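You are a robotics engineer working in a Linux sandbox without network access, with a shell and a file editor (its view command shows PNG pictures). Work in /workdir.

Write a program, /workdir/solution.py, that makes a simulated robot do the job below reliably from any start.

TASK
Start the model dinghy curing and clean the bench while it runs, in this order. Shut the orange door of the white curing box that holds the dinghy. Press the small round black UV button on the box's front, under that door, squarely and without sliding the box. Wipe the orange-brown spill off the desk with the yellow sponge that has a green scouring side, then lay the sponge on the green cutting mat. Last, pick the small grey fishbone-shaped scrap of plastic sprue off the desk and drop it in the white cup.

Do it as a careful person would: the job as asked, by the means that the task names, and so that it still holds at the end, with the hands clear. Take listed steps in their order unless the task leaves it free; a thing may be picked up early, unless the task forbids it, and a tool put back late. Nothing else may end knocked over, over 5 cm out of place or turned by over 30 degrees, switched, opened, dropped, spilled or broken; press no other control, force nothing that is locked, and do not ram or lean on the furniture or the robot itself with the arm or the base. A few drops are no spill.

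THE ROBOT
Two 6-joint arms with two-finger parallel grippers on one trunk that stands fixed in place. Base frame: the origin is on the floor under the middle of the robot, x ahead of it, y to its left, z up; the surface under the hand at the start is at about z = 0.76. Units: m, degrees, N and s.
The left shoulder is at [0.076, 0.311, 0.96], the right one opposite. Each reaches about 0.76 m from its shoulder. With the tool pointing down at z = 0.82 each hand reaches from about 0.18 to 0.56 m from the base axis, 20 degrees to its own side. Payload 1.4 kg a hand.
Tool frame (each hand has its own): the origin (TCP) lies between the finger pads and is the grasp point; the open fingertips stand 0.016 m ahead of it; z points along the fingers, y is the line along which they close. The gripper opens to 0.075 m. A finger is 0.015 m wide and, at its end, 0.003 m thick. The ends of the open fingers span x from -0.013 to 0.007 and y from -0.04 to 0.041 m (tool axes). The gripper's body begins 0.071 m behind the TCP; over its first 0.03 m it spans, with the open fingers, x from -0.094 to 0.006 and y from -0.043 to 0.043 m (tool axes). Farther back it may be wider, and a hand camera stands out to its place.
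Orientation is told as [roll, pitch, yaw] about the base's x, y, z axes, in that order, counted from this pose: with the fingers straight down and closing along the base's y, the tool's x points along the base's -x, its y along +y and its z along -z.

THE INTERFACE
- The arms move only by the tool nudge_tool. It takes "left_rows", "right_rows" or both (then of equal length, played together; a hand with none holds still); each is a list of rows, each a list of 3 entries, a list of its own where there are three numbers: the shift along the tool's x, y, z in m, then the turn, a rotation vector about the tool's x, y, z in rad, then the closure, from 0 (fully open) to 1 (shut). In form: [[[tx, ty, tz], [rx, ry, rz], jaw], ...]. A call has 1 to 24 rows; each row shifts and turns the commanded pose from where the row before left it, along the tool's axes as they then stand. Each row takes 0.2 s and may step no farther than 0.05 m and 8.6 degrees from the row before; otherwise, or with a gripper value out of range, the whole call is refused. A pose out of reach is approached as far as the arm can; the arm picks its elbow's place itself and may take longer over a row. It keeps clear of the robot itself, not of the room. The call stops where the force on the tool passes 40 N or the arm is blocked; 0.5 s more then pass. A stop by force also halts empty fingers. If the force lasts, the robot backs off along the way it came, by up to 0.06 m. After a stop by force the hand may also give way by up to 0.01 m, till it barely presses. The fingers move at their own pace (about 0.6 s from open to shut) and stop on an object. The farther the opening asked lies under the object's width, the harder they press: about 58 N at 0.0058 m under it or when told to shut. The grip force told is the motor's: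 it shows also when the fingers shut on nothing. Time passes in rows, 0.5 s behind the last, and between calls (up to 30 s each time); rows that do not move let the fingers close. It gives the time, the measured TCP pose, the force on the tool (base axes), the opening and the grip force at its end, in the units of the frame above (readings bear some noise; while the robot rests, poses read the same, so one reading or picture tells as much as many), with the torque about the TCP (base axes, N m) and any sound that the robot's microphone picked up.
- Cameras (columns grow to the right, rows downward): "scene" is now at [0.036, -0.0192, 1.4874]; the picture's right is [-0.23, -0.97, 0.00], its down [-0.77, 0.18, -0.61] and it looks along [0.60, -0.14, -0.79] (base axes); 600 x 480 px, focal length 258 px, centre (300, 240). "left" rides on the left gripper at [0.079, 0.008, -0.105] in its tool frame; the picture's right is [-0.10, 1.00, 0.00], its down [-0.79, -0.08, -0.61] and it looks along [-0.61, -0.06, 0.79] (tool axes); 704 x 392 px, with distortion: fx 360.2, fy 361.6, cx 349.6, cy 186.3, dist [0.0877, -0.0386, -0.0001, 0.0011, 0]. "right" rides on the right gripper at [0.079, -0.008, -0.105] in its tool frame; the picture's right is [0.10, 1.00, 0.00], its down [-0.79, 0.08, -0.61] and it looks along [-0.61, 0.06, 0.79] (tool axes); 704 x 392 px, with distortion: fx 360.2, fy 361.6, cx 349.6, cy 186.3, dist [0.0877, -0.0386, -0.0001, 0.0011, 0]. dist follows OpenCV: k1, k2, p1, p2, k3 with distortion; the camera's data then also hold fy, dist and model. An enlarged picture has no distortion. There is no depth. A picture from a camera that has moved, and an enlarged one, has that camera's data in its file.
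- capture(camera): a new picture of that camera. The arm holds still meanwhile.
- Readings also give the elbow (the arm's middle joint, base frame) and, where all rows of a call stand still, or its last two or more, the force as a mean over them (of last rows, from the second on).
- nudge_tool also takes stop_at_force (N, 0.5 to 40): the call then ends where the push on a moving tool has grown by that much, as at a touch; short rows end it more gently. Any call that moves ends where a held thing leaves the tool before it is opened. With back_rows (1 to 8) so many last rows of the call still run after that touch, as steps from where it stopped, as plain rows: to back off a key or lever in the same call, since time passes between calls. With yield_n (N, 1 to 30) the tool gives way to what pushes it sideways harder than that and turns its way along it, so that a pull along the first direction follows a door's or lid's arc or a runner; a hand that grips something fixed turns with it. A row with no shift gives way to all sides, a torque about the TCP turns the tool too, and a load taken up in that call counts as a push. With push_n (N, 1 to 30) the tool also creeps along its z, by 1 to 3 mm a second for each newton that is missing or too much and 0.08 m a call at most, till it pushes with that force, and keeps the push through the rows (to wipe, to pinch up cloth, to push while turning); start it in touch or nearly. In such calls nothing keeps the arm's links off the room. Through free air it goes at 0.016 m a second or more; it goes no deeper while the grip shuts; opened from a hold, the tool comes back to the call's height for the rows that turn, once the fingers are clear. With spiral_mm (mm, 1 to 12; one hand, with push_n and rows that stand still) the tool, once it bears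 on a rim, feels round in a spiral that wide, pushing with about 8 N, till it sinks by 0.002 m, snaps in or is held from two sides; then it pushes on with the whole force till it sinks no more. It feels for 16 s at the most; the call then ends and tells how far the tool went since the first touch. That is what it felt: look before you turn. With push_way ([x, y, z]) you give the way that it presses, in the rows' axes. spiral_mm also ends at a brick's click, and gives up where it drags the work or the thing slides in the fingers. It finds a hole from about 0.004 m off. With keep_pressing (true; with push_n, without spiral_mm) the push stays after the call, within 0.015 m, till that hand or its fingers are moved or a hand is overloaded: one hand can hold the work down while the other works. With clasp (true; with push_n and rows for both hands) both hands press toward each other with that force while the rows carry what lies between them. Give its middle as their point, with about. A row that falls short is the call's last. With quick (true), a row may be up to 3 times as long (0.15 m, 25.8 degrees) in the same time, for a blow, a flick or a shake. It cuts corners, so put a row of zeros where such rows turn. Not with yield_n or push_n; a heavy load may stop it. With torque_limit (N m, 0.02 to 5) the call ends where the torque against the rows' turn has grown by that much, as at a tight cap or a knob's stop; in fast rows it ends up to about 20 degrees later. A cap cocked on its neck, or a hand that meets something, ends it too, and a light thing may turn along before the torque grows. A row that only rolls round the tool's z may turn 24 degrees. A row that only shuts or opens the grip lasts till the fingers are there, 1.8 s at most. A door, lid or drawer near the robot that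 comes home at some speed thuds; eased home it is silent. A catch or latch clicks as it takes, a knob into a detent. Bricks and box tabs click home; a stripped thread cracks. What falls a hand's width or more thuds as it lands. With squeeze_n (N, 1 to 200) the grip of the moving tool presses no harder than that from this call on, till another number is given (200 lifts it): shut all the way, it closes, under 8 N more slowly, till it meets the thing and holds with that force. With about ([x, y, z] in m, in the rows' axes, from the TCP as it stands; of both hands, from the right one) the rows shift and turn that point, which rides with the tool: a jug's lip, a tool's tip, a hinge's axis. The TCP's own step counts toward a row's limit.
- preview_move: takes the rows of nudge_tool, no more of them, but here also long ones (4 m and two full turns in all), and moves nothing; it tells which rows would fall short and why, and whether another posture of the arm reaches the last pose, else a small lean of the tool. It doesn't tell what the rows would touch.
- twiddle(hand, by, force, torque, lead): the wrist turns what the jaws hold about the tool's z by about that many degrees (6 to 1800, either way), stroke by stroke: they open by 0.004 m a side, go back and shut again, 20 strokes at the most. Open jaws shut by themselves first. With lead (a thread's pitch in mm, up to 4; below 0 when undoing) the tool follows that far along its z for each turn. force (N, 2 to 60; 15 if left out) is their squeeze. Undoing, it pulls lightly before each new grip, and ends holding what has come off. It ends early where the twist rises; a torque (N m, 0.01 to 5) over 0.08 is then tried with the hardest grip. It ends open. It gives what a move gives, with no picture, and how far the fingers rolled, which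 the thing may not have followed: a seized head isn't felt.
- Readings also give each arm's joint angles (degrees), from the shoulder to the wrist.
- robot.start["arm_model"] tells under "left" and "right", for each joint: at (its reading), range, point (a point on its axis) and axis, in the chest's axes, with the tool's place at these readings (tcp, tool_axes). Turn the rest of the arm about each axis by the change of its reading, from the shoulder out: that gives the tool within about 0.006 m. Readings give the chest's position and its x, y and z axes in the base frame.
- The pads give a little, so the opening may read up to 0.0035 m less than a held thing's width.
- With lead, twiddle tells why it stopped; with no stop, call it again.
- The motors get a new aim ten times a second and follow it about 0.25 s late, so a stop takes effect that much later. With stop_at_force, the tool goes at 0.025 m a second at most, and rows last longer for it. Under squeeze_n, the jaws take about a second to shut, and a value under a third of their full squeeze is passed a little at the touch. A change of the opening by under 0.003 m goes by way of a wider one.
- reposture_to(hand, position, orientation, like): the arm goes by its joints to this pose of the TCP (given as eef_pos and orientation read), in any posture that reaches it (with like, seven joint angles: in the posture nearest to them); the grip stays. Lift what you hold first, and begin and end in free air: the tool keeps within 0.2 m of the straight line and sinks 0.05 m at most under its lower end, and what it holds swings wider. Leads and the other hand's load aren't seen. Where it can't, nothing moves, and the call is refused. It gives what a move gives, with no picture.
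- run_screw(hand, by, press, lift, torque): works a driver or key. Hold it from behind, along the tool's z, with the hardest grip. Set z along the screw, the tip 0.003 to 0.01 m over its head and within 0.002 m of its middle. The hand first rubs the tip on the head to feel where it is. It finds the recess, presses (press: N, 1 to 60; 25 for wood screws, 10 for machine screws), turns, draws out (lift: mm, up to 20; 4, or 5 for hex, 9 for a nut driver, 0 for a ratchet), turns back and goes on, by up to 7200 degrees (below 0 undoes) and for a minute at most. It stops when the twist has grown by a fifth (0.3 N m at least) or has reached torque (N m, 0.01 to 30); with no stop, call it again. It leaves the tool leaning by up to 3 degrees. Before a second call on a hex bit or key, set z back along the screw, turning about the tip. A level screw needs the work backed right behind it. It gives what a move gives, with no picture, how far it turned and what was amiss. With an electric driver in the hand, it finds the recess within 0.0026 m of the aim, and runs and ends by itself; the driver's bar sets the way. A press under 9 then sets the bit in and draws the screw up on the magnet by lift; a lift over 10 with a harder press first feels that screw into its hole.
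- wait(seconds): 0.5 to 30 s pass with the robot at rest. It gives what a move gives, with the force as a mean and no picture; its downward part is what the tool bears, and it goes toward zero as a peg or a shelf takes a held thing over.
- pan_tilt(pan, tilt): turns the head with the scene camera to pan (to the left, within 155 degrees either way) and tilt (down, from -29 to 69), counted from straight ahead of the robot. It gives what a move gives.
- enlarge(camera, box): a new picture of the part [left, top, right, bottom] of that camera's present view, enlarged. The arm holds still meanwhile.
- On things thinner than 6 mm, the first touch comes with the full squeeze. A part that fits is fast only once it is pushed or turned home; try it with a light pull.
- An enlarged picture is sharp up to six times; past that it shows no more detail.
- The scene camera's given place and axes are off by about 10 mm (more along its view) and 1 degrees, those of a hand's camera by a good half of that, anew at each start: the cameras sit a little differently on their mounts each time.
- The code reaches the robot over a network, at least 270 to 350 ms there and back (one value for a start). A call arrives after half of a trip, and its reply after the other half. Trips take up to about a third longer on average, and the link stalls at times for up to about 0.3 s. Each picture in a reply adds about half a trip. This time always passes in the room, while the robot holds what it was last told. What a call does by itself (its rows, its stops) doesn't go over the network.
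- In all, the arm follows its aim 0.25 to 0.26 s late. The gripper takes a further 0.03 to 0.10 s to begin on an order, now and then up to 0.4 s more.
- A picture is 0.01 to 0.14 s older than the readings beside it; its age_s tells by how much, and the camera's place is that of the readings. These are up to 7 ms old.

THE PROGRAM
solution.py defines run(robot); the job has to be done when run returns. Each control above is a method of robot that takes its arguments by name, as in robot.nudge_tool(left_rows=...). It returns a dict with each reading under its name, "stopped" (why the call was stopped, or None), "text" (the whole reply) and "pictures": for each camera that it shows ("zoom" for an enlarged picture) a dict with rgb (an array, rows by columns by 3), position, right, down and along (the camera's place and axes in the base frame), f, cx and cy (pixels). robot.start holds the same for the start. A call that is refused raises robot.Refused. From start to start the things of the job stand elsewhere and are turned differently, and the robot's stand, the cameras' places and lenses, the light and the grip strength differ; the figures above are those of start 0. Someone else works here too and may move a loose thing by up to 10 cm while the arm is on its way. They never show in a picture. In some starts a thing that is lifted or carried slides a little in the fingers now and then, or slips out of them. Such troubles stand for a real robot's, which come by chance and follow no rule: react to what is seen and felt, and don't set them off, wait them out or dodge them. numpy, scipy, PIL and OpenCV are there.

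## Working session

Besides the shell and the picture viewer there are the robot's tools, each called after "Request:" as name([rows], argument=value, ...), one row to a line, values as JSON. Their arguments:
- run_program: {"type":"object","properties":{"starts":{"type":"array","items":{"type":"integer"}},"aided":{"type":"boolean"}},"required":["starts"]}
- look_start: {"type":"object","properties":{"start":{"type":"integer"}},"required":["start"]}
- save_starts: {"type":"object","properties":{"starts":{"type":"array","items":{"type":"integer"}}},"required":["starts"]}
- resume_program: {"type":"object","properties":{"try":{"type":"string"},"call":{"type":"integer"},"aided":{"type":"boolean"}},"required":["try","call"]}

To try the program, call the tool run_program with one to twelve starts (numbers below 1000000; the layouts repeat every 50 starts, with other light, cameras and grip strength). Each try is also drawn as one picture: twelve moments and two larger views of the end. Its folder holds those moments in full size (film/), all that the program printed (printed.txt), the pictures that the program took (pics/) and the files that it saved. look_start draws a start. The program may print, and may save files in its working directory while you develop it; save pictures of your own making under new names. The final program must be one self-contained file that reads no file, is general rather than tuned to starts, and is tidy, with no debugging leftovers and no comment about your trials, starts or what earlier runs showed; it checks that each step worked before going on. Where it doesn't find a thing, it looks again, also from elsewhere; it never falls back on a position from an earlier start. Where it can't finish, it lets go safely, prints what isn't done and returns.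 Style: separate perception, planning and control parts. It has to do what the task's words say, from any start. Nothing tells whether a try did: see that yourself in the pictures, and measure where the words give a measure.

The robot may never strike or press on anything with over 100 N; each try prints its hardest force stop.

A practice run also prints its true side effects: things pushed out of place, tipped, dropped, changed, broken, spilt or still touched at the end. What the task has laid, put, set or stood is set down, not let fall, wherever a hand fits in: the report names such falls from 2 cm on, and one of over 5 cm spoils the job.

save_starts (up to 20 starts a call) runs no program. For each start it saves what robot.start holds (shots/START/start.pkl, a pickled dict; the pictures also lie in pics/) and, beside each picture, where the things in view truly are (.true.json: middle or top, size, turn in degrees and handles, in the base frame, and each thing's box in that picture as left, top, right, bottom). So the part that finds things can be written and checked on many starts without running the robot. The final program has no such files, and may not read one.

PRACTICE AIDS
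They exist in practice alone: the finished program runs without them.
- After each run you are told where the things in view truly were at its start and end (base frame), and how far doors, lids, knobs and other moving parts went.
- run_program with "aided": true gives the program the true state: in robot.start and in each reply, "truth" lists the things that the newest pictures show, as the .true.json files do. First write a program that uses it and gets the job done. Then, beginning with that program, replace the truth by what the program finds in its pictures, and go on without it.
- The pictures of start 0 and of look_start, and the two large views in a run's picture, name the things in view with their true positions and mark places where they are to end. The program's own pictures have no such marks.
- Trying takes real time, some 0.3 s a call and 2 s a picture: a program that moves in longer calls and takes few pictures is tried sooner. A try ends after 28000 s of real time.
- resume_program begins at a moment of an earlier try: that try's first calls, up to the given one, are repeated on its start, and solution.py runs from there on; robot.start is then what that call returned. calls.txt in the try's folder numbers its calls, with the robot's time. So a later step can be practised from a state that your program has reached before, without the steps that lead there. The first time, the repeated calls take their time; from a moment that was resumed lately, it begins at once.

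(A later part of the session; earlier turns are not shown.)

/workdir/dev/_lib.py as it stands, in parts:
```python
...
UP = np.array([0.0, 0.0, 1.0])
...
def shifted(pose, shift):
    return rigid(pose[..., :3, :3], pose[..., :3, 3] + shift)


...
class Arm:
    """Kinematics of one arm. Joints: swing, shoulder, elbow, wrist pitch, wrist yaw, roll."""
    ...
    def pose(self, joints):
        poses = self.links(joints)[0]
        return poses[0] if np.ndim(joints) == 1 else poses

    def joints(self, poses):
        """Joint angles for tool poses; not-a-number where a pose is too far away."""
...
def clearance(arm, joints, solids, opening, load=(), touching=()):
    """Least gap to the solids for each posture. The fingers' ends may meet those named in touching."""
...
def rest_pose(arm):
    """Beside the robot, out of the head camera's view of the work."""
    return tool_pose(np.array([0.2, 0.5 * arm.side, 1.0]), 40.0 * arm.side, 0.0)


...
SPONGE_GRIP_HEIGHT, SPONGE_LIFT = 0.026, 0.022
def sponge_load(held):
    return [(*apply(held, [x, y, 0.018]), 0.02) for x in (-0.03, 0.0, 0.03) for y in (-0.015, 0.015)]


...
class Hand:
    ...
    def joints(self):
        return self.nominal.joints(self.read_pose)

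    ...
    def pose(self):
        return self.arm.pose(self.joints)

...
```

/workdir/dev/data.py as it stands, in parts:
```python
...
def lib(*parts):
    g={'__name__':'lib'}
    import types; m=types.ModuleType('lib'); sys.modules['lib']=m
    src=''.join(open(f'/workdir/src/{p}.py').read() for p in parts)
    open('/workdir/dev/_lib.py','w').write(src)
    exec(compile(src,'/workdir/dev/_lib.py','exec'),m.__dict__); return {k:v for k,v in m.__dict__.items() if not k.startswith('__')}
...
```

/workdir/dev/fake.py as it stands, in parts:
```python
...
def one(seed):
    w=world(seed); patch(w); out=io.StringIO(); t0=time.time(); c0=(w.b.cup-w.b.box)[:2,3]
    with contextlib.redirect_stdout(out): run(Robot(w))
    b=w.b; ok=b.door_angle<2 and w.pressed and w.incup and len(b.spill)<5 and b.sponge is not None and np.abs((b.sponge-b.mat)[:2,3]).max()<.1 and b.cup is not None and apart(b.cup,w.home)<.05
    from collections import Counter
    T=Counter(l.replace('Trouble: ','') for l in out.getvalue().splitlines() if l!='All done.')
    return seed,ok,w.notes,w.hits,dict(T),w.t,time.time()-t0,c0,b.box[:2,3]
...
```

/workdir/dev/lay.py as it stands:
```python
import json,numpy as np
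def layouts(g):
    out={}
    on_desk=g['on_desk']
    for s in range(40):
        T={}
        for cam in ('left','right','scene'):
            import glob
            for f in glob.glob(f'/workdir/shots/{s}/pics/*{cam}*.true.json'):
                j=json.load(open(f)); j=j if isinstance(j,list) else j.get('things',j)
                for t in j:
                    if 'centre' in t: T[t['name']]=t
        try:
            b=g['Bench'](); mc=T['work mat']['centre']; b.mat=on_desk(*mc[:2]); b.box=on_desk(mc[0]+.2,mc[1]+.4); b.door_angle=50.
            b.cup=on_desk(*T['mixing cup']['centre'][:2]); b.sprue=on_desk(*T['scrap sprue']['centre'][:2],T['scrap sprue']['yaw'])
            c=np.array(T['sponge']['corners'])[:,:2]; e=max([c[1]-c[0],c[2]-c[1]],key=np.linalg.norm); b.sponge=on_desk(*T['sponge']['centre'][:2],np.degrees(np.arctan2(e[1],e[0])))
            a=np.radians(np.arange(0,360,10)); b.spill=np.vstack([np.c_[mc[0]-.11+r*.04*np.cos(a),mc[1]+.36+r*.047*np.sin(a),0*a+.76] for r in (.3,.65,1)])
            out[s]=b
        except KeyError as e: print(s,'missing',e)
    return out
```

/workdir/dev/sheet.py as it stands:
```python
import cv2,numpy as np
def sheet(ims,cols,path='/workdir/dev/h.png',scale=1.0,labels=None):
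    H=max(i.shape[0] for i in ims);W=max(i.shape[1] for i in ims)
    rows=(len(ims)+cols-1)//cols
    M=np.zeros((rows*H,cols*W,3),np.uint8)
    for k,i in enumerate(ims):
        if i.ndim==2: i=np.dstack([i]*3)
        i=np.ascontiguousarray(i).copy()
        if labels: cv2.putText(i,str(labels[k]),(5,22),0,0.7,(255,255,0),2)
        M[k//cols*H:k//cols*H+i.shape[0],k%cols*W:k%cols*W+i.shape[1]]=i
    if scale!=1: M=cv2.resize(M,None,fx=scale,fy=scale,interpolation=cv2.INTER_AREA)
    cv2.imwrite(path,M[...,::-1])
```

Request:
resume_program(try="020_start81", call=63, aided=true)

```text
start 81: the program ran to its end; ended at 116 s after 14 calls; force stops 0; side effects: sponge was laid on the spill, not wiped over it; picture: runs/022_start81/film.png
truly, at the start (base frame, m): curing box door middle [0.566, 0.204, 0.881], turned to 50.0 degrees (shut 0.0, open 110.0); curing box start button middle [0.648, 0.105, 0.787], slid to -0.0 (shut 0.0, open 0.002); sponge middle [0.291, -0.018, 0.776]; work mat top [0.45, -0.23, 0.763], turned -90.0 degrees; scrap sprue middle [0.305, 0.241, 0.762], turned 117.0 degrees; mixing cup middle [0.462, 0.075, 0.79], turned -91.0 degrees; work mat middle [0.45, -0.23, 0.761], turned -90.0 degrees
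truly, at the end (base frame, m): curing box door middle [0.646, 0.166, 0.881], turned to 0.0 degrees (shut 0.0, open 110.0); curing box start button middle [0.648, 0.105, 0.787], slid to -0.0 (shut 0.0, open 0.002); sponge middle [0.291, -0.018, 0.776]; work mat top [0.45, -0.23, 0.763], turned -90.0 degrees; scrap sprue middle [0.305, 0.241, 0.762], turned 117.0 degrees; mixing cup middle [0.4, 0.007, 0.79], turned -88.0 degrees; curing box middle [0.74, 0.17, 0.855], turned -90.0 degrees; parts scale middle [0.83, -0.04, 0.769], turned -90.0 degrees; resin crane middle [0.848, -0.049, 0.813], turned -90.0 degrees; curing box cord middle [0.907, 0.108, 0.768]; battery charger middle [0.77, -0.19, 0.783], turned -90.0 degrees; curing box plug middle [0.973, 0.09, 0.822], turned -90.0 degrees; work mat middle [0.45, -0.23, 0.761], turned -90.0 degrees; battery charger cord middle [0.904, -0.197, 0.767]; battery charger plug middle [0.973, -0.19, 0.822], turned -90.0 degrees
truly, parts that move: curing box door turns from 0 (shut) to 110 (open) degrees: 50 at the start, 0 to 50 on the way, 0 at the end; curing box start button slides from 0 (shut) to 2 (open) mm: -0 at the start, -0 to 1.5 on the way, -0 at the end
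[0.6341, 0.1063, 0.7905] ['heard: click']
0 [0.6341, 0.1063, 0.7905] [-4.0, 0.9, 2.3] ['heard: click'] 0.0005 uv 0.97
1 [0.6341, 0.1063, 0.7905] [-4.0, 0.9, 2.3] ['heard: click'] 0.0005 uv 0.97
2 [0.6341, 0.1063, 0.7905] [-4.3, 1.0, 3.8] [] 0.0006 uv 0.97
3 [0.6344, 0.1064, 0.7905] [-4.9, 1.1, 2.0] [] 0.0008 uv 1.21
4 [0.6345, 0.1064, 0.7905] [-4.1, 0.8, 2.9] [] 0.0008 uv 1.22
5 [0.6352, 0.1063, 0.7906] [-1.4, -1.0, 0.4] [] 0.0015 uv 1.21
6 [0.6349, 0.1062, 0.7904] [1.1, -0.9, 1.1] [] 0.0015 uv 1.21
7 [0.6325, 0.1063, 0.7886] [2.0, -1.1, -2.4] [] -0.0 uv 1.21
```

```bash
cd /workdir; python3 - <<'P'
import sys; sys.path.insert(0,'/workdir/dev')
from data import *
g=lib('a_head','b_percep','c_plan'); globals().update(g)
for s in (1,-1): a=Arm(s); print(a.joints(rest_pose(a)))
for j in ([55,-5,92,75,0,0],[55,-2,98,72,0,0],[55,0,100,70,0,0]): print(j,Arm(1).pose(np.array(j,float))[:3,3])
P
cat > dev/f2.py <<'P'
import sys; sys.path.insert(0,'/workdir/dev')
import fake; from fake import *
fake.MOVE=int(sys.argv[2])
def wrap(name):
    f=getattr(M,name)
    def w(*a,**k):
        try: return f(*a,**k)
        except Trouble:
            if name not in got: got[name]=(copy.deepcopy(a),k,[fr.name for fr in traceback.extract_stack()[-4:-1]])
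            raise
    setattr(M,name,w)
for n in ('plan_transit','plan_low_carry','plan_cup_move'): wrap(n)
def desc(P): return '%s head %.0f tilt %.0f'%((P[:3,3]*1e3).round(),np.degrees(np.arctan2(P[1,2],P[0,2])),np.degrees(np.arccos(-P[2,2])))
def worst(arm,J,solids,op,load=()): return sorted((round(clearance(arm,J,[s],op,load).min()*1e3),s.name) for s in solids)[:2]
for seed in eval(sys.argv[1]):
    got={}; r=one(seed); print(seed,r[1],r[2])
    for n,(a,k,st) in got.items():
        if n=='plan_transit':
            arm,start,goal,solids,op,load=a; end=arm.joints(goal)
            print('  transit',st,arm.side,desc(arm.pose(start)),worst(arm,start[None],solids,op,load),'->',desc(goal),worst(arm,end[None],solids,op,load),end.round())
        if n=='plan_low_carry':
            arm,b,held,s,e=a; so=b.solids(without=('sponge','desk'))
            for X in (s,e):
                P=shifted(X,SPONGE_LIFT*UP)@np.linalg.inv(held); print('  carry',st[-2:],arm.side,desc(P),arm.joints(P).round(),worst(arm,arm.joints(P)[None],so,.06,sponge_load(held)),'cup',b.cup[:2,3])
        if n=='plan_cup_move': print('  cup',st,(a[1].cup-a[1].box)[:2,3],len(a[2]),a[2][:1]-a[1].box[:3,3],a[3],'door',a[1].door_angle)
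P
python3 dev/f2.py '[1016,1020,1049,1120,1121]' 0; python3 dev/f2.py '[13,120,126,48]' 1; grep -B12 "no free way" runs/020_start84/log.txt | head -20 | cut -c1-120
```

```text
[ 52.7316   3.2947  96.6617  80.0436  -0.     -12.7316]
[-52.7316   3.2947  96.6617  80.0436  -0.      12.7316]
[55, -5, 92, 75, 0, 0] [0.2154 0.5219 1.0536]
[55, -2, 98, 72, 0, 0] [0.2135 0.5192 1.0137]
[55, 0, 100, 70, 0, 0] [0.2149 0.5212 0.9963]
1016 True []
  transit ['move_cup', 'home_in', 'travel'] 1 [ 200.  500. 1000.] head 0 tilt 0 [(121, 'stand'), (224, 'desk')] -> [545.  27. 841.] head 30 tilt 50 [(13, 'door'), (25, 'handle')] [-39.  56.  61.  40.  46.  59.]
1020 True []
  transit ['move_cup', 'home_in', 'travel'] 1 [ 200.  500. 1000.] head 0 tilt 0 [(121, 'stand'), (224, 'desk')] -> [491.  83. 872.] head -50 tilt 12 [(16, 'door'), (32, 'handle')] [-27.  51.  55.  63.  -5. -22.]
1049 True []
  carry ['wipe_and_lay_sponge', 'carry_sponge'] -1 [327. -23. 808.] head -8 tilt 28 [ 63.  28. 123.  19. -26. 112.] [(35, 'stand'), (194, 'cup')] cup [ 0.5958 -0.0717]
  carry ['wipe_and_lay_sponge', 'carry_sponge'] -1 [392. 128. 808.] head 120 tilt 28 [  40.   65.   54.   56.   28. -101.] [(84, 'handle'), (111, 'door')] cup [ 0.5958 -0.0717]
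1120 True []
  cup ['attempt', 'put_cup_back', 'move_cup'] [-0.048  -0.1655] 1 [[-0.0474 -0.0609  0.    ]] (np.float64(-1.18267004651847e-14),) door 0
1121 True []
  cup ['attempt', 'put_cup_back', 'move_cup'] [-0.0478 -0.1511] 1 [[-0.0784 -0.0909  0.    ]] (np.float64(29.99999999999998),) door 0
13 True []
  carry ['wipe_and_lay_sponge', 'carry_sponge'] 1 [399. 103. 811.] head -140 tilt 20 [-18.  50.  79.  62. -17.  56.] [(37, 'cup'), (50, 'handle')] cup [0.47   0.0148]
  carry ['wipe_and_lay_sponge', 'carry_sponge'] 1 [409. -99. 811.] head 20 tilt 20 [ -59.   62.   55.   59.   20. -101.] [(49, 'cup'), (128, 'stand')] cup [0.47   0.0148]
120 True ['moved:cup[-109  -96]']
  carry ['wipe_and_lay_sponge', 'carry_sponge'] -1 [513. -48. 808.] head 108 tilt 28 [ 16.  67.  50.  64.  28. -88.] [(35, 'cup'), (126, 'handle')] cup [0.5904 0.0249]
  carry ['wipe_and_lay_sponge', 'carry_sponge'] -1 [426. 122. 808.] head -15 tilt 28 [ 61.  67.  50.  56. -27. 106.] [(110, 'cup'), (123, 'stand')] cup [0.5904 0.0249]
126 True ['moved:cup[-64 -69]']
  cup ['attempt', 'put_cup_back', 'move_cup'] [-0.0492 -0.1585] 1 [[-0.0645 -0.0694  0.    ]] (np.float64(29.999999999999993),) door 0
48 False ['moved:cup[-62 -13]']
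  cup ['shut_door', 'cup_is_clear_of_box', 'move_cup'] [-0.0618 -0.0133] 36 [[-0.2718  0.0317  0.    ]] (0.0, -30.0, 30.0, -60.0, 60.0) door 50.0
 #4 wet 580
   14 ope r t26.2 pos [ 199.1 -500.3  999.3] err [-0.9 -0.3 -0.7] F [1.7, -2.2, 1.3] gap 0.0748 0.0
   15 fol r t30.8 pos [ 157.8 -193.9  985.2] err [-0.8 -0.2  1.5] F [2.8, 0.0, 2.0] gap 0.0748 0.0
   17 fol r t36.4 pos [ 193.9 -354.7  984.5] err [-0.4 -0.1  0.8] F [0.6, 2.3, -0.4] gap 0.0748 0.0
== shut_door t36 call 18
   19 fol r t41.0 pos [ 201.  -497.8 1000.8] err [1.  2.2 0.8] F [-2.2, 5.2, -4.1] gap 0.0748 0.1
 #5 t41 door_angle 49.75 
 #6 t41 cup [463.5  74.9 760. ] 0 0.74
 #7 t41 sponge [259.6 -17.3 760. ] 72 0.82
 #8 t41 sprue [442.8 248.9 760. ] -41 0.09
== move_cup t41 call 21
   22 ope l t44.2 pos [201.5 502.  998.1] err [ 1.5  2.  -1.9] F [2.2, 0.6, 1.2] gap 0.0753 0.1
!! Trouble move_cup no free way for the arm
!! Trouble shut_door no free way for the arm
```

```bash
cd /workdir; ls; wc -l src/*; cat dev/build.sh; cat src/a_head.py
```

```text
dev
pics
runs
shots
solution.py
src
src_bak1
src_bak2
start0
  179 src/a_head.py
  458 src/b_percep.py
  481 src/c_plan.py
  170 src/d_ctrl.py
  441 src/e_job.py
 1729 total
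#!/bin/sh
cd /workdir
python3 - "$@" <<'P'
import sys
parts=[open(f'src/{p}.py').read().strip('\n') for p in ('a_head','b_percep','c_plan','d_ctrl','e_job')]
s='\n\n\n'.join(parts)+'\n'
for a in sys.argv[1:]: s+=open(f'dev/{a}.py').read()
open('solution.py','w').write(s); compile(s,'s','exec')
P
"""Start the curing box and clean the bench.

The head camera maps the desk, each arm is calibrated on the cutting mat, and
every grasp or press is aimed once more through the camera of its own hand.

Parts: geometry, perception, planning, control, and the job that uses them.
Units are metres, degrees and newtons. Poses are 4 x 4 matrices in the base frame.
"""
import copy
import itertools
from dataclasses import dataclass, field, replace
from functools import partial

import cv2
import numpy as np
from scipy.optimize import least_squares
from scipy.spatial.transform import Rotation

# =============================================================================
# Geometry
# =============================================================================

UP = np.array([0.0, 0.0, 1.0])
DESK_Z = 0.76
# The front left top corner of the plate that the robot's arms stand on.
STAND_CORNER = (0.155, 0.42, 0.895)

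# Sizes of the things. Each has its own frame on the desk, with z up.
MAT_SIZE = np.array([0.22, 0.30, 0.003])
SPONGE_SIZE, SCOURER_THICKNESS = np.array([0.092, 0.062, 0.032]), 0.006
SPRUE_LENGTH, RIB_SPACING = 0.06, 0.021
CUP_RADIUS, CUP_FOOT_RADIUS, CUP_HEIGHT = 0.028, 0.0225, 0.06
# The box's frame is under the middle of its front, with x pointing into it.
BOX_SIZE = np.array([0.18, 0.20, 0.19])
BUTTON, BUTTON_RADIUS, RING_RADIUS = np.array([-0.004, -0.065, 0.027]), 0.0088, 0.00725
DISPLAY, DISPLAY_HALF = np.array([0.0, 0.01, 0.031]), np.array([0.0295, 0.0105])
HINGE = np.array([-0.003, 0.101, 0.0])
DOOR_WIDTH, DOOR_BOTTOM = 0.20, 0.052
SPILL_GRID = 0.003

# Between the ends of the fingers, in the tool frame: their foremost point, and the middle of their width.
FINGERTIP, PAD_END = np.array([0.004, 0.0, 0.016]), np.array([0.0, 0.0, 0.016])
FULL_OPENING = 0.075
TOOL_DOWN = np.diag([-1.0, 1.0, -1.0])


class Trouble(Exception):
    """A try at a step of the job went wrong."""


class DeadEnd(Trouble):
    """Trying the step again would not help."""


def rotation(axes, angles):
    return Rotation.from_euler(axes, angles, degrees=True).as_matrix()


def rigid(turn, place):
    """Poses from rotation matrices and positions (both may be stacked)."""
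    turn, place = np.asarray(turn), np.asarray(place)
    pose = np.zeros(np.broadcast_shapes(turn.shape[:-2], place.shape[:-1]) + (4, 4))
    pose[..., :3, :3], pose[..., :3, 3], pose[..., 3, 3] = turn, place, 1.0
    return pose


def on_desk(x, y, yaw=0.0, z=DESK_Z):
    return rigid(rotation("z", yaw), [x, y, z])


def apply(pose, points):
    return np.asarray(points) @ pose[:3, :3].T + pose[:3, 3]


def shifted(pose, shift):
    return rigid(pose[..., :3, :3], pose[..., :3, 3] + shift)


def yaw_of(pose):
    return np.degrees(np.arctan2(pose[1, 0], pose[0, 0]))


def direction(heading):
    return np.array([np.cos(np.radians(heading)), np.sin(np.radians(heading)), 0.0])


def apart(first, second):
    """Distance along the desk between two poses."""
    return np.linalg.norm(first[:2, 3] - second[:2, 3])


def tool_pose(point, heading, tilt, roll=0.0, tool_point=(0.0, 0.0, 0.0)):
    """Pose with tool_point at point, the fingers leaning by tilt from straight down toward heading."""
    angles = np.stack(np.broadcast_arrays(heading, np.negative(tilt), roll), -1)
    turn = rotation("ZYZ", angles.reshape(-1, 3)).reshape(angles.shape + (3,)) @ TOOL_DOWN
    return rigid(turn, point - turn @ np.asarray(tool_point))


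def between(start, end, step=0.02, turn_step=4.0):
    """Poses along the straight way from start (left out) to end."""
    turn = Rotation.from_matrix(start[:3, :3].T @ end[:3, :3]).as_rotvec(degrees=True)
    shift = end[:3, 3] - start[:3, 3]
    count = int(np.ceil(max(np.linalg.norm(shift) / step, np.linalg.norm(turn) / turn_step, 1.0)))
    part = np.arange(1, count + 1)[:, None] / count
    return rigid(start[:3, :3] @ Rotation.from_rotvec(part * turn, degrees=True).as_matrix(),
                 start[:3, 3] + part * shift)


def door_pose(box, angle):
    """Frame at the hinge: the door runs along -y and its outer face looks along -x."""
    return box @ rigid(rotation("z", -angle), HINGE)




class Arm:
    """Kinematics of one arm. Joints: swing, shoulder, elbow, wrist pitch, wrist yaw, roll."""

    LOW = np.array([-140.0, -88.0, 2.0, -88.0, -88.0, -118.0])
    HIGH = np.array([140.0, 118.0, 175.0, 88.0, 88.0, 118.0])
    SHOULDER_OUT, UPPER, WRIST = 0.02, 0.264, 0.074
    FORE, FORE_BEND = np.hypot(0.245, 0.06), np.arctan2(0.06, 0.245)
    WRIST_TO_TOOL = np.array([0.044, 0.0, 0.1663])

    def __init__(self, side, offsets=np.zeros(6), shift=np.zeros(3)):
        """offsets and shift are what the true joints and base differ by from those read."""
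        self.side, self.offsets, self.shift = side, offsets, shift
        self.base = np.array([0.06, 0.3 * side, 0.96]) + shift

    def links(self, joints):
        """Tool poses, and the places of elbow, wrist pitch motor and wrist yaw motor."""
        swing, shoulder, elbow, pitch, yaw, roll = np.radians(np.atleast_2d(joints) + self.offsets).T
        out = np.stack([np.cos(swing), np.sin(swing), 0 * swing], -1)

        def along(angle):
            return out * np.sin(angle)[:, None] + UP * np.cos(angle)[:, None]

        lean = shoulder + elbow + pitch - np.pi
        at_elbow = self.base + self.SHOULDER_OUT * out + self.UPPER * along(shoulder)
        at_pitch = at_elbow + self.FORE * along(shoulder + elbow - self.FORE_BEND)
        at_wrist = at_pitch - self.WRIST * along(lean)
        turn = (Rotation.from_euler("z", swing[:, None])
                * Rotation.from_euler("YXZ", np.c_[lean, yaw, roll])).as_matrix() @ TOOL_DOWN
        tool = rigid(turn, at_wrist + turn @ self.WRIST_TO_TOOL)
        return tool, at_elbow, at_pitch, at_wrist + 0.055 * along(lean + np.pi / 2)

    def pose(self, joints):
        poses = self.links(joints)[0]
        return poses[0] if np.ndim(joints) == 1 else poses

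    def joints(self, poses):
        """Joint angles for tool poses; not-a-number where a pose is too far away."""
        stack = np.reshape(poses, (-1, 4, 4))
        wrist = stack[:, :3, 3] - stack[:, :3, :3] @ self.WRIST_TO_TOOL - self.base
        swing = np.arctan2(wrist[:, 1], wrist[:, 0])
        local = Rotation.from_euler("z", -swing[:, None]).as_matrix() @ stack[:, :3, :3] @ TOOL_DOWN
        lean = np.arctan2(local[:, 0, 2], local[:, 2, 2])
        yaw = -np.arcsin(np.clip(local[:, 1, 2], -1, 1))
        roll = np.arctan2(local[:, 1, 0], local[:, 1, 1])
        out = np.hypot(wrist[:, 0], wrist[:, 1]) - self.SHOULDER_OUT + self.WRIST * np.sin(lean)
        up = wrist[:, 2] + self.WRIST * np.cos(lean)
        span = np.hypot(out, up)
        with np.errstate(invalid="ignore"):
            shoulder = np.arctan2(out, up) - np.arccos(
                (self.UPPER ** 2 + span ** 2 - self.FORE ** 2) / (2 * self.UPPER * span))
        elbow = np.arctan2(out - self.UPPER * np.sin(shoulder), up - self.UPPER * np.cos(shoulder))
        elbow = (elbow + self.FORE_BEND - shoulder) % (2 * np.pi)
        joints = np.degrees(np.c_[swing, shoulder, elbow, lean - shoulder - elbow + np.pi, yaw, roll])
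        joints -= self.offsets
        return joints[0] if np.ndim(poses) == 2 else joints

    def slack(self, joints):
        """Degrees left to the nearest joint limit or to a stretched elbow."""
        joints = np.atleast_2d(joints)
        room = np.minimum(joints - self.LOW, self.HIGH - joints).min(-1)
        return np.nan_to_num(np.minimum(room, (joints[:, 2] - 30.0) / 2), nan=-90.0)

    def heading_to(self, point):
        return np.degrees(np.arctan2(point[1] - self.base[1], point[0] - self.base[0]))
```

```bash
cd /workdir; cat src/c_plan.py
```

```text
# =============================================================================
# Planning
# =============================================================================

FINGER_SPHERES = 6


def hand_spheres(opening):
    """(x, y, z, radius) in the tool frame; the first FINGER_SPHERES are the fingers' ends."""
    finger = [(0.003, 0.002, 0.012, 0.004), (-0.002, 0.003, 0.0, 0.007), (-0.006, 0.005, -0.015, 0.010),
              (-0.010, 0.010, -0.032, 0.014), (-0.016, 0.014, -0.052, 0.018),
              (-0.045, 0.014, -0.066, 0.016), (-0.078, 0.014, -0.068, 0.016)]
    fingers = [(x, side * (opening / 2 + y), z, radius) for x, y, z, radius in finger for side in (-1, 1)]
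    plate = [(x, y, -0.084, 0.017) for x in (-0.081, -0.044, -0.007) for y in (-0.031, 0.0, 0.031)]
    barrel = [(-0.044, 0.0, z, 0.034) for z in (-0.115, -0.145, -0.175, -0.205)]
    camera = [(0.005, 0.0, -0.12, 0.012), (0.03, 0.0, -0.118, 0.012), (0.055, 0.0, -0.116, 0.012),
              (0.087, 0.0, -0.115, 0.024)]
    return fingers + plate + barrel + camera


def arm_spheres(arm, joints, opening, load=()):
    """Centres (posture, sphere, 3) and radii of spheres that cover hand, load and forearm."""
    tool, elbow, pitch_motor, yaw_motor = arm.links(np.nan_to_num(joints))
    hand = np.array(hand_spheres(opening) + list(load))
    centres = np.einsum("nij,sj->nsi", tool[:, :3, :3], hand[:, :3]) + tool[:, None, :3, 3]
    forearm = [elbow + part * (pitch_motor - elbow) for part in np.linspace(0.0, 1.0, 5)]
    return np.concatenate([centres, np.stack(forearm + [yaw_motor], 1)], 1), np.r_[hand[:, 3], [0.045] * 5, 0.04]


@dataclass
class Solid:
    """An obstacle: a cuboid between two corners of a frame, or an upright cylinder within them."""
    name: str
    frame: np.ndarray
    low: tuple
    high: tuple
    round: bool = False

    def distance(self, points):
        low, high = np.array(self.low), np.array(self.high)
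        local = (points - self.frame[:3, 3]) @ self.frame[:3, :3] - (low + high) / 2
        beyond = np.abs(local) - (high - low) / 2
        if self.round:
            beyond[..., 0] = beyond[..., 1] = np.hypot(local[..., 0], local[..., 1]) - high[0]
            beyond = beyond[..., 1:]
        return np.linalg.norm(np.maximum(beyond, 0), axis=-1) + np.minimum(beyond.max(-1), 0)


@dataclass
class Bench:
    """What is known of the things on the desk."""
    mat: np.ndarray = None
    box: np.ndarray = None
    door_angle: float = 0.0
    cup: np.ndarray = None
    sponge: np.ndarray = None
    sprue: np.ndarray = None
    spill: np.ndarray = field(default_factory=lambda: np.zeros((0, 3)))
    tried_grasps: list = field(default_factory=list)

    def staleness(self, grasps):
        """A cost for each grasp that grows with the number of tries that ones like it have had."""
        cost = np.zeros(np.shape(grasps)[:-2])
        for tried in self.tried_grasps:
            difference = np.abs(grasps - tried)
            cost += 0.008 * ((difference[..., :3, 3].max(-1) < 0.015) & (difference.max((-2, -1)) < 0.22))
        return cost

    def is_over_desk(self, points):
        """Within the stretch of desk between the near side of the mat and the front and left side of the box."""
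        return ((points[..., 0] > self.mat[0, 3] - MAT_SIZE[0] / 2 - 0.03) & (points[..., 0] < self.box[0, 3])
                & (points[..., 1] < self.box[1, 3] + BOX_SIZE[1] / 2))

    def solids(self, without=()):
        solids = [Solid("desk", on_desk(0, 0), (-1, -2, -1), (2, 2, 0)),
                  Solid("stand", np.eye(4), (-1, -STAND_CORNER[1], 0), STAND_CORNER)]
        if self.box is not None:
            door, (depth, width, height) = door_pose(self.box, self.door_angle), BOX_SIZE
            solids += [Solid("box", self.box, (0, -width / 2, 0), (depth, width / 2, height)),
                       Solid("back row", self.box, (0.06, -2, 0), (1, 0, 0.12)),
                       Solid("door", door, (-0.003, -DOOR_WIDTH, DOOR_BOTTOM), (0.003, 0, height)),
                       Solid("handle", door, (-0.034, -0.186, 0.08), (0, -0.172, 0.16))]
        if self.cup is not None:
            solids.append(cup_solid(self.cup))
        if self.sponge is not None:
            solids.append(Solid("sponge", self.sponge, SPONGE_SIZE * [-0.5, -0.5, 0], SPONGE_SIZE * [0.5, 0.5, 1]))
        return [solid for solid in solids if solid.name not in without]


def cup_solid(cup):
    return Solid("cup", cup, (-CUP_RADIUS, -CUP_RADIUS, 0), (CUP_RADIUS, CUP_RADIUS, CUP_HEIGHT), round=True)


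def clearance(arm, joints, solids, opening, load=(), touching=()):
    """Least gap to the solids for each posture. The fingers' ends may meet those named in touching."""
    centres, radii = arm_spheres(arm, joints, opening, load)
    least = np.full(len(centres), 1.0)
    for solid in solids:
        gaps = solid.distance(centres) - radii
        least = np.minimum(least, gaps[:, FINGER_SPHERES if solid.name in touching else 0:].min(1))
    return np.where(arm.slack(joints) > 1.0, least, -1.0)


def joint_line(start, end, step=3.0):
    count = max(int(np.ceil(np.abs(end - start).max() / step)), 1)
    return start + np.arange(1, count + 1)[:, None] / count * (end - start)


def plan_transit(arm, start, goal, solids, opening, load=(), wanted=0.035):
    """Joint path to a goal pose through free air, by way of raised or drawn-back poses if need be."""
    def detours(joints):
        pose = arm.pose(joints)
        back = -direction(arm.heading_to(pose[:3, 3]))
        found = arm.joints(np.array([shifted(pose, rise * UP + retreat * back)
                                     for rise in (0.0, 0.05, 0.1, 0.16) for retreat in (0.0, 0.07, 0.15)]))
        return [joints] + list(found[1:][arm.slack(found[1:]) > 2.0])

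    end = arm.joints(goal)
    if arm.slack(end)[0] < 1.0:
        raise Trouble("a pose is out of reach")
    at_ends = clearance(arm, np.array([start, end]), solids, opening, load)
    best, best_lack = None, np.inf
    routes = [np.array([start, first, last, end]) for first in detours(start) for last in detours(end)]
    for route in sorted(routes, key=lambda stops: np.abs(np.diff(stops, axis=0)).sum()):
        path = np.vstack([joint_line(a, b) for a, b in zip(route, route[1:]) if np.abs(a - b).max() > 1e-6]
                         or [end])
        tips = arm.pose(path)[:, :3, 3]
        needed = np.minimum.reduce([np.full(len(path), wanted),
                                    at_ends[0] + 0.2 * np.linalg.norm(tips - arm.pose(start)[:3, 3], axis=1),
                                    at_ends[1] + 0.2 * np.linalg.norm(tips - goal[:3, 3], axis=1)])
        lack = (needed - clearance(arm, path, solids, opening, load)).max()
        if lack < best_lack:
            best, best_lack = path, lack
        if lack < 0.003:
            break
    if best_lack > 0.02:
        raise Trouble("no free way for the arm")
    return best


def rest_pose(arm):
    """Beside the robot, out of the head camera's view of the work."""
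    return tool_pose(np.array([0.2, 0.5 * arm.side, 1.0]), 40.0 * arm.side, 0.0)


def overview_pose(arm, middle, turn):
    """High over the desk, with middle just beyond the fingertips in the hand camera's picture."""
    poses = tool_pose(middle, arm.heading_to(middle) + turn, [5.0, 12.0, 19.0, 26.0], tool_point=(-0.155, 0.0, 0.29))
    return poses[np.argmax(np.minimum(arm.slack(arm.joints(poses)), 8.0))]


def room(arm, ways, solids, opening, load=(), touching=()):
    """For each way (a row of poses), the least room to spare: gap to the solids, or reach in hand."""
    joints = arm.joints(ways.reshape(-1, 4, 4))
    spare = np.minimum(clearance(arm, joints, solids, opening, load, touching), 0.002 * arm.slack(joints))
    return spare.reshape(ways.shape[:-2]).min(-1)


def drawn_back(pose, distance, aside=0.0):
    """The pose moved back along its fingers, and aside toward its camera."""
    return pose @ rigid(np.eye(3), [aside, 0.0, -distance])


def approach(grasp):
    """Poses to look from, first from farther and then from near by, and the grasp itself."""
    return np.stack([drawn_back(grasp, 0.07, 0.015), drawn_back(grasp, 0.04, 0.004), grasp], -3)


def plan_withdrawal(arm, tool, solids, opening):
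    """A pose back and up from the tool's, as far as reach and room allow."""
    ends = [shifted(drawn_back(tool, back), rise * UP)
            for back, rise in ((0.06, 0.02), (0.05, 0.0), (0.02, 0.04), (0.0, 0.05), (0.02, 0.0))]
    spare = [room(arm, between(tool, end, 0.012), solids, opening) for end in ends]
    return ends[np.argmax(np.minimum(spare, max(spare) - 0.002))]


def options(*axes):
    return grid(*axes).reshape(-1, len(axes)).T


def hidden_part(arm, joints, load, eye, points):
    """For each posture, the share of the points that the arm hides from the eye."""
    centres, radii = arm_spheres(arm, joints, FULL_OPENING, load)
    sights = (points - eye) / np.linalg.norm(points - eye, axis=1, keepdims=True)
    squared_miss = ((centres - eye) ** 2).sum(-1, keepdims=True) - ((centres - eye) @ sights.T) ** 2
    return (squared_miss < (radii[:, None] + 0.01) ** 2).any(1).mean(1)


def plan_step_aside(arm, bench, tool, load, eye, points):
    """A pose near the tool's, as high and still over the desk, that lets the eye see the points."""
    here = tool[:3, 3]
    xs, ys, turns = options(np.arange(-0.18, 0.19, 0.03), np.arange(-0.27, 0.28, 0.03), [0.0, -40.0, 40.0])
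    poses = rigid(rotation("z", turns[:, None]) @ tool[:3, :3], here + np.c_[xs, ys, 0 * xs])
    solids = bench.solids(without=("desk", "sponge"))
    usable = bench.is_over_desk(poses[:, :3, 3]) & (room(arm, poses[:, None], solids, 0.06, load) > 0.012)
    cost = hidden_part(arm, arm.joints(poses), load, eye, points) + 0.2 * np.hypot(xs, ys) + 1e-4 * np.abs(turns)
    return poses[np.argmin(np.where(usable, cost, np.inf))] if usable.any() else tool


# ---- Door and button ----------------------------------------------------------

PRESS_ROLLS = (90.0, -90.0)


def door_push_pose(box, angle):
    """Shut fingertips on the outer face of the door, between hinge and handle."""
    point = apply(door_pose(box, angle), [-0.004, -0.13, 0.14])
    return tool_pose(point, yaw_of(box) - 10.0 - 0.3 * angle, 55.0, tool_point=FINGERTIP)


def door_way(box, start, end, step):
    count = int(np.ceil(abs(start - end) / step)) + 1
    return np.array([door_push_pose(box, angle) for angle in np.linspace(start, end, max(count, 2))])


def press_pose(box, roll, gap):
    """Shut fingertips that far in front of the button, the fingers as level as the desk allows."""
    return tool_pose(apply(box, BUTTON - [gap, 0.0, 0.0]), yaw_of(box), 72.0, roll, tool_point=FINGERTIP)


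def press_way(box, roll):
    """Poses to start from, to look from twice, and at the touch."""
    return np.array([drawn_back(shifted(press_pose(box, roll, gap), rise * UP), 0.0, aside)
                     for gap, rise, aside in ((0.06, 0.025, -0.008), (0.04, 0.008, -0.008), (0.026, 0, 0), (0, 0, 0))])


def plan_press(arm, bench):
    """The roll of the hand that leaves most room for the press."""
    solids = bench.solids(without=("box", "door", "handle", "desk"))
    return max(PRESS_ROLLS, key=lambda roll: min(room(arm, press_way(bench.box, roll), solids, 0.0), 0.02))


# ---- The cup ------------------------------------------------------------------

CUP_GRIP_HEIGHT, CUP_LIFT = 0.047, 0.008


def cup_gap(centres, radii, places):
    """Gap between spheres and a cup at each of the places."""
    distances = cup_solid(np.eye(4)).distance(centres.reshape(-1, 3) - places[:, None])
    return (distances.reshape(len(places), -1, len(radii)) - radii).min((1, 2))


def cup_gap_to_start(arm, bench, places):
    """Room that a cup at each of the places leaves for shutting the door and pressing the button."""
    edge = np.array([apply(door_pose(bench.box, angle), [0.0, -reach, DOOR_BOTTOM])
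                     for angle in np.arange(0.0, bench.door_angle + 3.0, 3.0)
                     for reach in np.linspace(0.02, DOOR_WIDTH, 10)])
    presses = [cup_gap(*arm_spheres(arm, arm.joints(press_way(bench.box, roll)), 0.0), places) for roll in PRESS_ROLLS]
    return np.minimum(cup_gap(edge, np.array([0.003]), places), np.max(presses, axis=0))


def flat_gap(bench, points):
    """Distance along the desk from points to the flat things: mat, sprue and spill."""
    mat = Solid("mat", bench.mat, MAT_SIZE * [-0.5, -0.5, 0], MAT_SIZE * [0.5, 0.5, 1])
    gaps = [mat.distance(points)]
    if bench.sprue is not None:
        gaps.append(np.linalg.norm(points - bench.sprue[:3, 3], axis=-1) - SPRUE_LENGTH / 2)
    if len(bench.spill):
        gaps.append(np.linalg.norm(points[..., None, :] - bench.spill[::4], axis=-1).min(-1))
    return np.min(gaps, axis=0)


def free_cup_places(bench):
    """Places on bare desk between the robot, the mat and the box where the cup may stand for a while."""
    places = spots(bench.cup[:3, 3], 0.24, 0.015).reshape(-1, 3)
    inside = bench.is_over_desk(places + [-0.04, 0.04, 0.0]) & bench.is_over_desk(places)
    inside &= flat_gap(bench, places) > CUP_RADIUS + 0.005
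    gaps = [solid.distance(places + 0.03 * UP) for solid in bench.solids(without=("desk", "cup"))]
    return places[inside & (np.min(gaps, axis=0) > CUP_RADIUS + 0.03)]


def cup_places_that_allow(plan, arms, bench):
    """A few free places for the cup, near its present one, with which the plan succeeds."""
    places = free_cup_places(bench)
    found = []
    for _ in range(16):
        if len(found) == 3 or not len(places):
            break
        place = places[np.argmin(np.abs(np.linalg.norm(places - bench.cup[:3, 3], axis=1) - 0.07))]
        places = places[np.linalg.norm(places - place, axis=1) > 0.05]
        if plan(arms, replace(bench, cup=on_desk(*place[:2]))) is not None:
            found.append(place)
    return np.array(found)


def track_costs(bench, places):
    """What speaks against carrying the cup low and straight to each place: distance, and things in the way."""
    start = bench.cup[:3, 3]
    tracks = start + np.linspace(0.0, 1.0, 13)[:, None] * (places - start)[:, None]
    gaps = np.min([solid.distance(tracks + height * UP) for height in (0.02, 0.06)
                   for solid in bench.solids(without=("desk", "cup"))], axis=0) - CUP_RADIUS
    from_ends = np.linalg.norm(tracks[:, :, None] - tracks[:, None, [0, -1]], axis=-1)
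    needed = np.minimum(0.012, (gaps[:, None, [0, -1]] - 0.001 + 0.15 * from_ends).min(-1))
    over_flat = np.clip(CUP_FOOT_RADIUS - flat_gap(bench, tracks), 0.0, 0.005)
    return 0.04 * np.linalg.norm(places - start, axis=1) + (2 * np.maximum(needed - gaps, 0.0) + over_flat).max(1)


def carried(pose, pivot, shift, turn):
    """The pose after what it holds has been shifted, and turned about the upright through pivot."""
    return on_desk(*(pivot + shift)[:2], turn) @ np.linalg.inv(on_desk(*pivot[:2])) @ pose


def plan_cup_move(arms, bench, places, turns):
    """The arm, the grasp, and the place and turn for the cup, chosen from those given."""
    if not len(places):
        raise Trouble("there is no free place for the cup")
    start, solids, costs = bench.cup[:3, 3], bench.solids(without=("cup",)), track_costs(bench, places)
    headings, tilts = options(np.arange(0.0, 360.0, 10.0), [0.0, 12.0, 24.0, 34.0, 43.0, 50.0, 55.0])
    grasps = tool_pose(start + CUP_GRIP_HEIGHT * UP, headings, tilts)
    best, best_merit = None, -0.025
    for arm in arms:
        picking = np.minimum(room(arm, approach(grasps), solids, FULL_OPENING), 0.018)
        drawback = 5e-5 * tilts + bench.staleness(grasps) + 0.003 * (arm is not arms[0])
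        chosen = np.argsort(drawback - picking)[:30]
        for index, turn in itertools.product(np.argsort(costs), turns):
            cost = drawback[chosen] + costs[index] + 5e-5 * abs(turn) * (len(turns) > 1)
            if (picking[chosen] - cost).max() <= best_merit:
                continue
            stages = [carried(grasps[chosen], start, part * (places[index] - start), part * turn)
                      for part in (0.25, 0.5, 0.75, 1.0)]
            ways = np.concatenate([np.stack(stages[:-1], 1), approach(stages[-1])], 1)
            spare = np.minimum(picking[chosen], room(arm, ways, solids, FULL_OPENING))
            merit = np.where(spare > 0.002, spare - cost, -np.inf)
            if merit.max() > best_merit:
                best, best_merit = (arm, grasps[chosen[np.argmax(merit)]], places[index], turn), merit.max()
    if best is None:
        raise Trouble("there is no room to move the cup")
    return best


# ---- The sponge ---------------------------------------------------------------

SPONGE_GRIP_HEIGHT, SPONGE_LIFT = 0.026, 0.022


def sponge_load(held):
    return [(*apply(held, [x, y, 0.018]), 0.02) for x in (-0.03, 0.0, 0.03) for y in (-0.015, 0.015)]


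def wipe_strokes(spill, yaw):
    """Sponge poses, to and fro broadside, that pass over all of the spill."""
    frame = on_desk(0.0, 0.0, yaw)
    local = apply(np.linalg.inv(frame), spill)[:, :2]
    low, high = local.min(0), local.max(0)
    middle = (low + high) / 2
    spread = np.maximum((high - low) / 2 + [-0.017, 0.003], [0.01, 0.033])
    corners = [(-1, -1), (-1, 1), (1, 1), (1, -1), (0, -1), (0, 1)]
    return np.array([frame @ on_desk(*(middle + corner * spread), z=0.0) for corner in corners])


def plan_wipe(arm, bench, held):
    """The strokes that leave most room to the arm and to the things nearby, and that room."""
    strokes = np.array([wipe_strokes(bench.spill, yaw) for yaw in np.arange(0.0, 360.0, 15.0)])
    tools = strokes @ np.linalg.inv(held)
    solids = bench.solids(without=("sponge", "desk"))
    spare = room(arm, np.concatenate([tools, shifted(tools[:, ::5], 0.04 * UP)], 1), solids, 0.06, sponge_load(held))
    merit = np.minimum(spare, 0.025)
    if bench.sprue is not None:
        local = np.abs((np.linalg.inv(strokes) @ bench.sprue)[..., :2, 3]) - SPONGE_SIZE[:2] / 2
        merit += 0.2 * np.minimum(np.linalg.norm(np.maximum(local, 0.0), axis=-1).min(1), 0.045)
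    best = np.argmax(merit - 1e-5 * np.abs(np.nan_to_num(arm.joints(tools[:, 0])[:, 5])))
    return strokes[best], spare[best]


def plan_laying(arm, bench, held):
    """The sponge's pose well inside the mat that leaves the arm most room, and that room.

    If the arm can't get there, it is a pose beside the mat, from where the other arm can take over.
    """
    xs, ys, yaws = options([-0.04, 0.0, 0.04], [-0.08, -0.04, 0.0, 0.04, 0.08, 0.2], np.arange(0.0, 360.0, 20.0))
    poses = bench.mat @ rigid(rotation("z", yaws[:, None]), np.c_[xs, ys, 0 * xs + MAT_SIZE[2]])
    tools = poses @ np.linalg.inv(held)
    ways = np.stack([tools, shifted(tools, 0.04 * UP), drawn_back(tools, 0.06)], 1)
    spare = room(arm, ways, bench.solids(without=("sponge", "desk")), FULL_OPENING, sponge_load(held))
    spare = np.minimum(spare, np.where(ys > MAT_SIZE[1] / 2, 0.006, 0.02))
    if bench.sprue is not None:
        spare[np.linalg.norm((poses - bench.sprue)[:, :2, 3], axis=1) < 0.09] = -1.0
    cost = 0.05 * np.minimum(np.hypot(xs, ys), 0.09) + 1e-5 * np.abs(np.nan_to_num(arm.joints(tools)[:, 5]))
    best = np.argmax(spare - cost)
    return poses[best], spare[best]


def plan_low_carry(arm, bench, held, start, end):
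    """Tool poses that take the sponge level from start to end, as low and direct as there is room for."""
    solids, pivot, shift = bench.solids(without=("sponge", "desk")), start[:3, 3], end[:3, 3] - start[:3, 3]
    turn = (yaw_of(end) - yaw_of(start) + 180.0) % 360.0 - 180.0
    parts = np.linspace(0.0, 1.0, 17)
    bulges = np.sin(np.pi * parts)[:, None] * np.cross(UP, shift) / max(np.linalg.norm(shift), 1e-6)
    best, best_merit = None, -np.inf
    for height, bulge, whole_turn in itertools.product((SPONGE_LIFT, 0.045, 0.08), (0.0, 0.04, -0.04, 0.08, -0.08),
                                                       (turn, turn - 360.0 * np.sign(turn))):
        way = np.array([shifted(carried(start, pivot, part * shift + bulge * aside, part * whole_turn), height * UP)
                        for part, aside in zip(parts, bulges)]) @ np.linalg.inv(held)
        spare = room(arm, way, solids, 0.06, sponge_load(held))
        merit = min(spare, 0.015) - 0.08 * height - 0.02 * abs(bulge) - 1e-6 * abs(whole_turn)
        if spare > 0.0 and merit > best_merit:
            best, best_merit = way, merit
    if best is None:
        raise Trouble("there is no way to carry the sponge")
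    return best


def plan_sponge_grasp(arms, bench):
    """An arm and a grasp across the sponge with which it can also wipe and reach the mat; None if there is none."""
    best, best_merit = None, -np.inf
    for arm, end, tilt in itertools.product(arms, (0.0, 180.0), (0, 10, -10, 20, -20, 28, -28, 36, 45)):
        grasp = bench.sponge @ tool_pose(SPONGE_GRIP_HEIGHT * UP, end, tilt)
        held = np.linalg.inv(grasp) @ bench.sponge
        spare = room(arm, approach(grasp), bench.solids(without=("sponge",)), FULL_OPENING, touching=("desk",))
        if spare > 0.002:
            spare = min(spare, plan_laying(arm, bench, held)[1], 0.016)
        if spare > 0.002 and len(bench.spill):
            spare = min(spare, plan_wipe(arm, bench, held)[1])
        merit = spare - 1e-4 * abs(tilt) - 0.002 * (arm is not arms[0]) - bench.staleness(grasp)
        if spare > 0.005 and merit > best_merit:
            best, best_merit = (arm, grasp), merit
    return best


# ---- The sprue ----------------------------------------------------------------

SPRUE_OPENING = 0.044


def sprue_load(held):
    return [(*apply(held, [x, 0.0, 0.002]), 0.013) for x in (-RIB_SPACING, 0.0, RIB_SPACING)]


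def drop_ways(cup, held, headings, tilts):
    """Tool poses that slide the held sprue end first into the cup's mouth."""
    mouth = cup[:3, 3] + CUP_HEIGHT * UP
    low_end = np.sign(held[0, 0])
    poses = [tool_pose(mouth + rise * UP, headings, tilts, tool_point=apply(held, [low_end * along, 0.0, 0.002]))
             for rise, along in ((0.04, 0.02), (0.012, 0.02), (0.0, 0.002))]
    return np.stack(poses, -3)


def plan_drop(arm, bench, held):
    """The way into the cup, with the sprue hanging as steeply as there is room for, and that room."""
    headings, tilts = options(arm.heading_to(bench.cup[:3, 3]) + np.arange(-60.0, 61.0, 10.0),
                              np.arange(35.0, 81.0, 5.0))
    ways = drop_ways(bench.cup, held, headings, tilts)
    steepness = np.degrees(np.arcsin(np.abs((ways[:, 0] @ held)[:, 2, 0])))
    spare = room(arm, ways, bench.solids(without=("cup",)), SPRUE_OPENING)
    spare = np.where(steepness > 44.0, np.minimum(spare, 0.02), -1.0)
    best = np.argmax(spare + 4e-4 * np.minimum(steepness, 62.0) - 2e-5 * np.abs(headings - np.median(headings)))
    return ways[best], spare[best]


def plan_cup_view(arm, bench, held, drop):
    """Near the drop pose and turned much like it, with the cup beside the sprue in the hand camera's picture."""
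    heading = np.degrees(np.arctan2(drop[1, 2], drop[0, 2]))
    poses = np.concatenate([tool_pose(bench.cup[:3, 3] + CUP_HEIGHT / 2 * UP, heading, [45.0, 38.0, 30.0, 52.0],
                                      tool_point=(-0.016, aside, 0.1)) for aside in (0.055, -0.055, 0.0)])
    spare = room(arm, poses[:, None], bench.solids(), SPRUE_OPENING, sprue_load(held))
    return poses[np.argmax(np.minimum(spare, 0.016))]


def plan_look_into_cup(arm, bench):
    """As steep a view of the cup's mouth as there is room for; None if there is none."""
    mouth = bench.cup[:3, 3] + CUP_HEIGHT * UP
    tilts, turns = options(np.arange(-10.0, 36.0, 5.0), [0.0, -30.0, 30.0])
    poses = tool_pose(mouth, arm.heading_to(mouth) + turns, tilts, tool_point=(0.0, 0.0, 0.1))
    usable = room(arm, poses[:, None], bench.solids(), FULL_OPENING) > 0.016
    return poses[np.argmax(usable)] if usable.any() else None


def plan_sprue_grasp(arms, bench):
    """An arm that also reaches the cup, and a grasp on the tips of an end rib; None if there is none."""
    best, best_merit = None, -np.inf
    for arm, end, tilt in itertools.product(arms, (0.0, 180.0), (0.0, 8.0, -8.0, 16.0, -16.0, 24.0)):
        grasp = bench.sprue @ on_desk(0.0, 0.0, end, z=0.0) @ tool_pose(RIB_SPACING * direction(0.0), 0.0, tilt,
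                                                                        tool_point=PAD_END)
        spare = min(room(arm, approach(grasp), bench.solids(), SPRUE_OPENING, touching=("desk",)), 0.012)
        if spare > 0.002:
            spare = min(spare, plan_drop(arm, bench, np.linalg.inv(grasp) @ bench.sprue)[1])
        merit = spare - 3e-4 * abs(tilt) - 0.002 * (arm is not arms[0]) - bench.staleness(grasp)
        if spare > 0.002 and merit > best_merit:
            best, best_merit = (arm, grasp), merit
    return best
```

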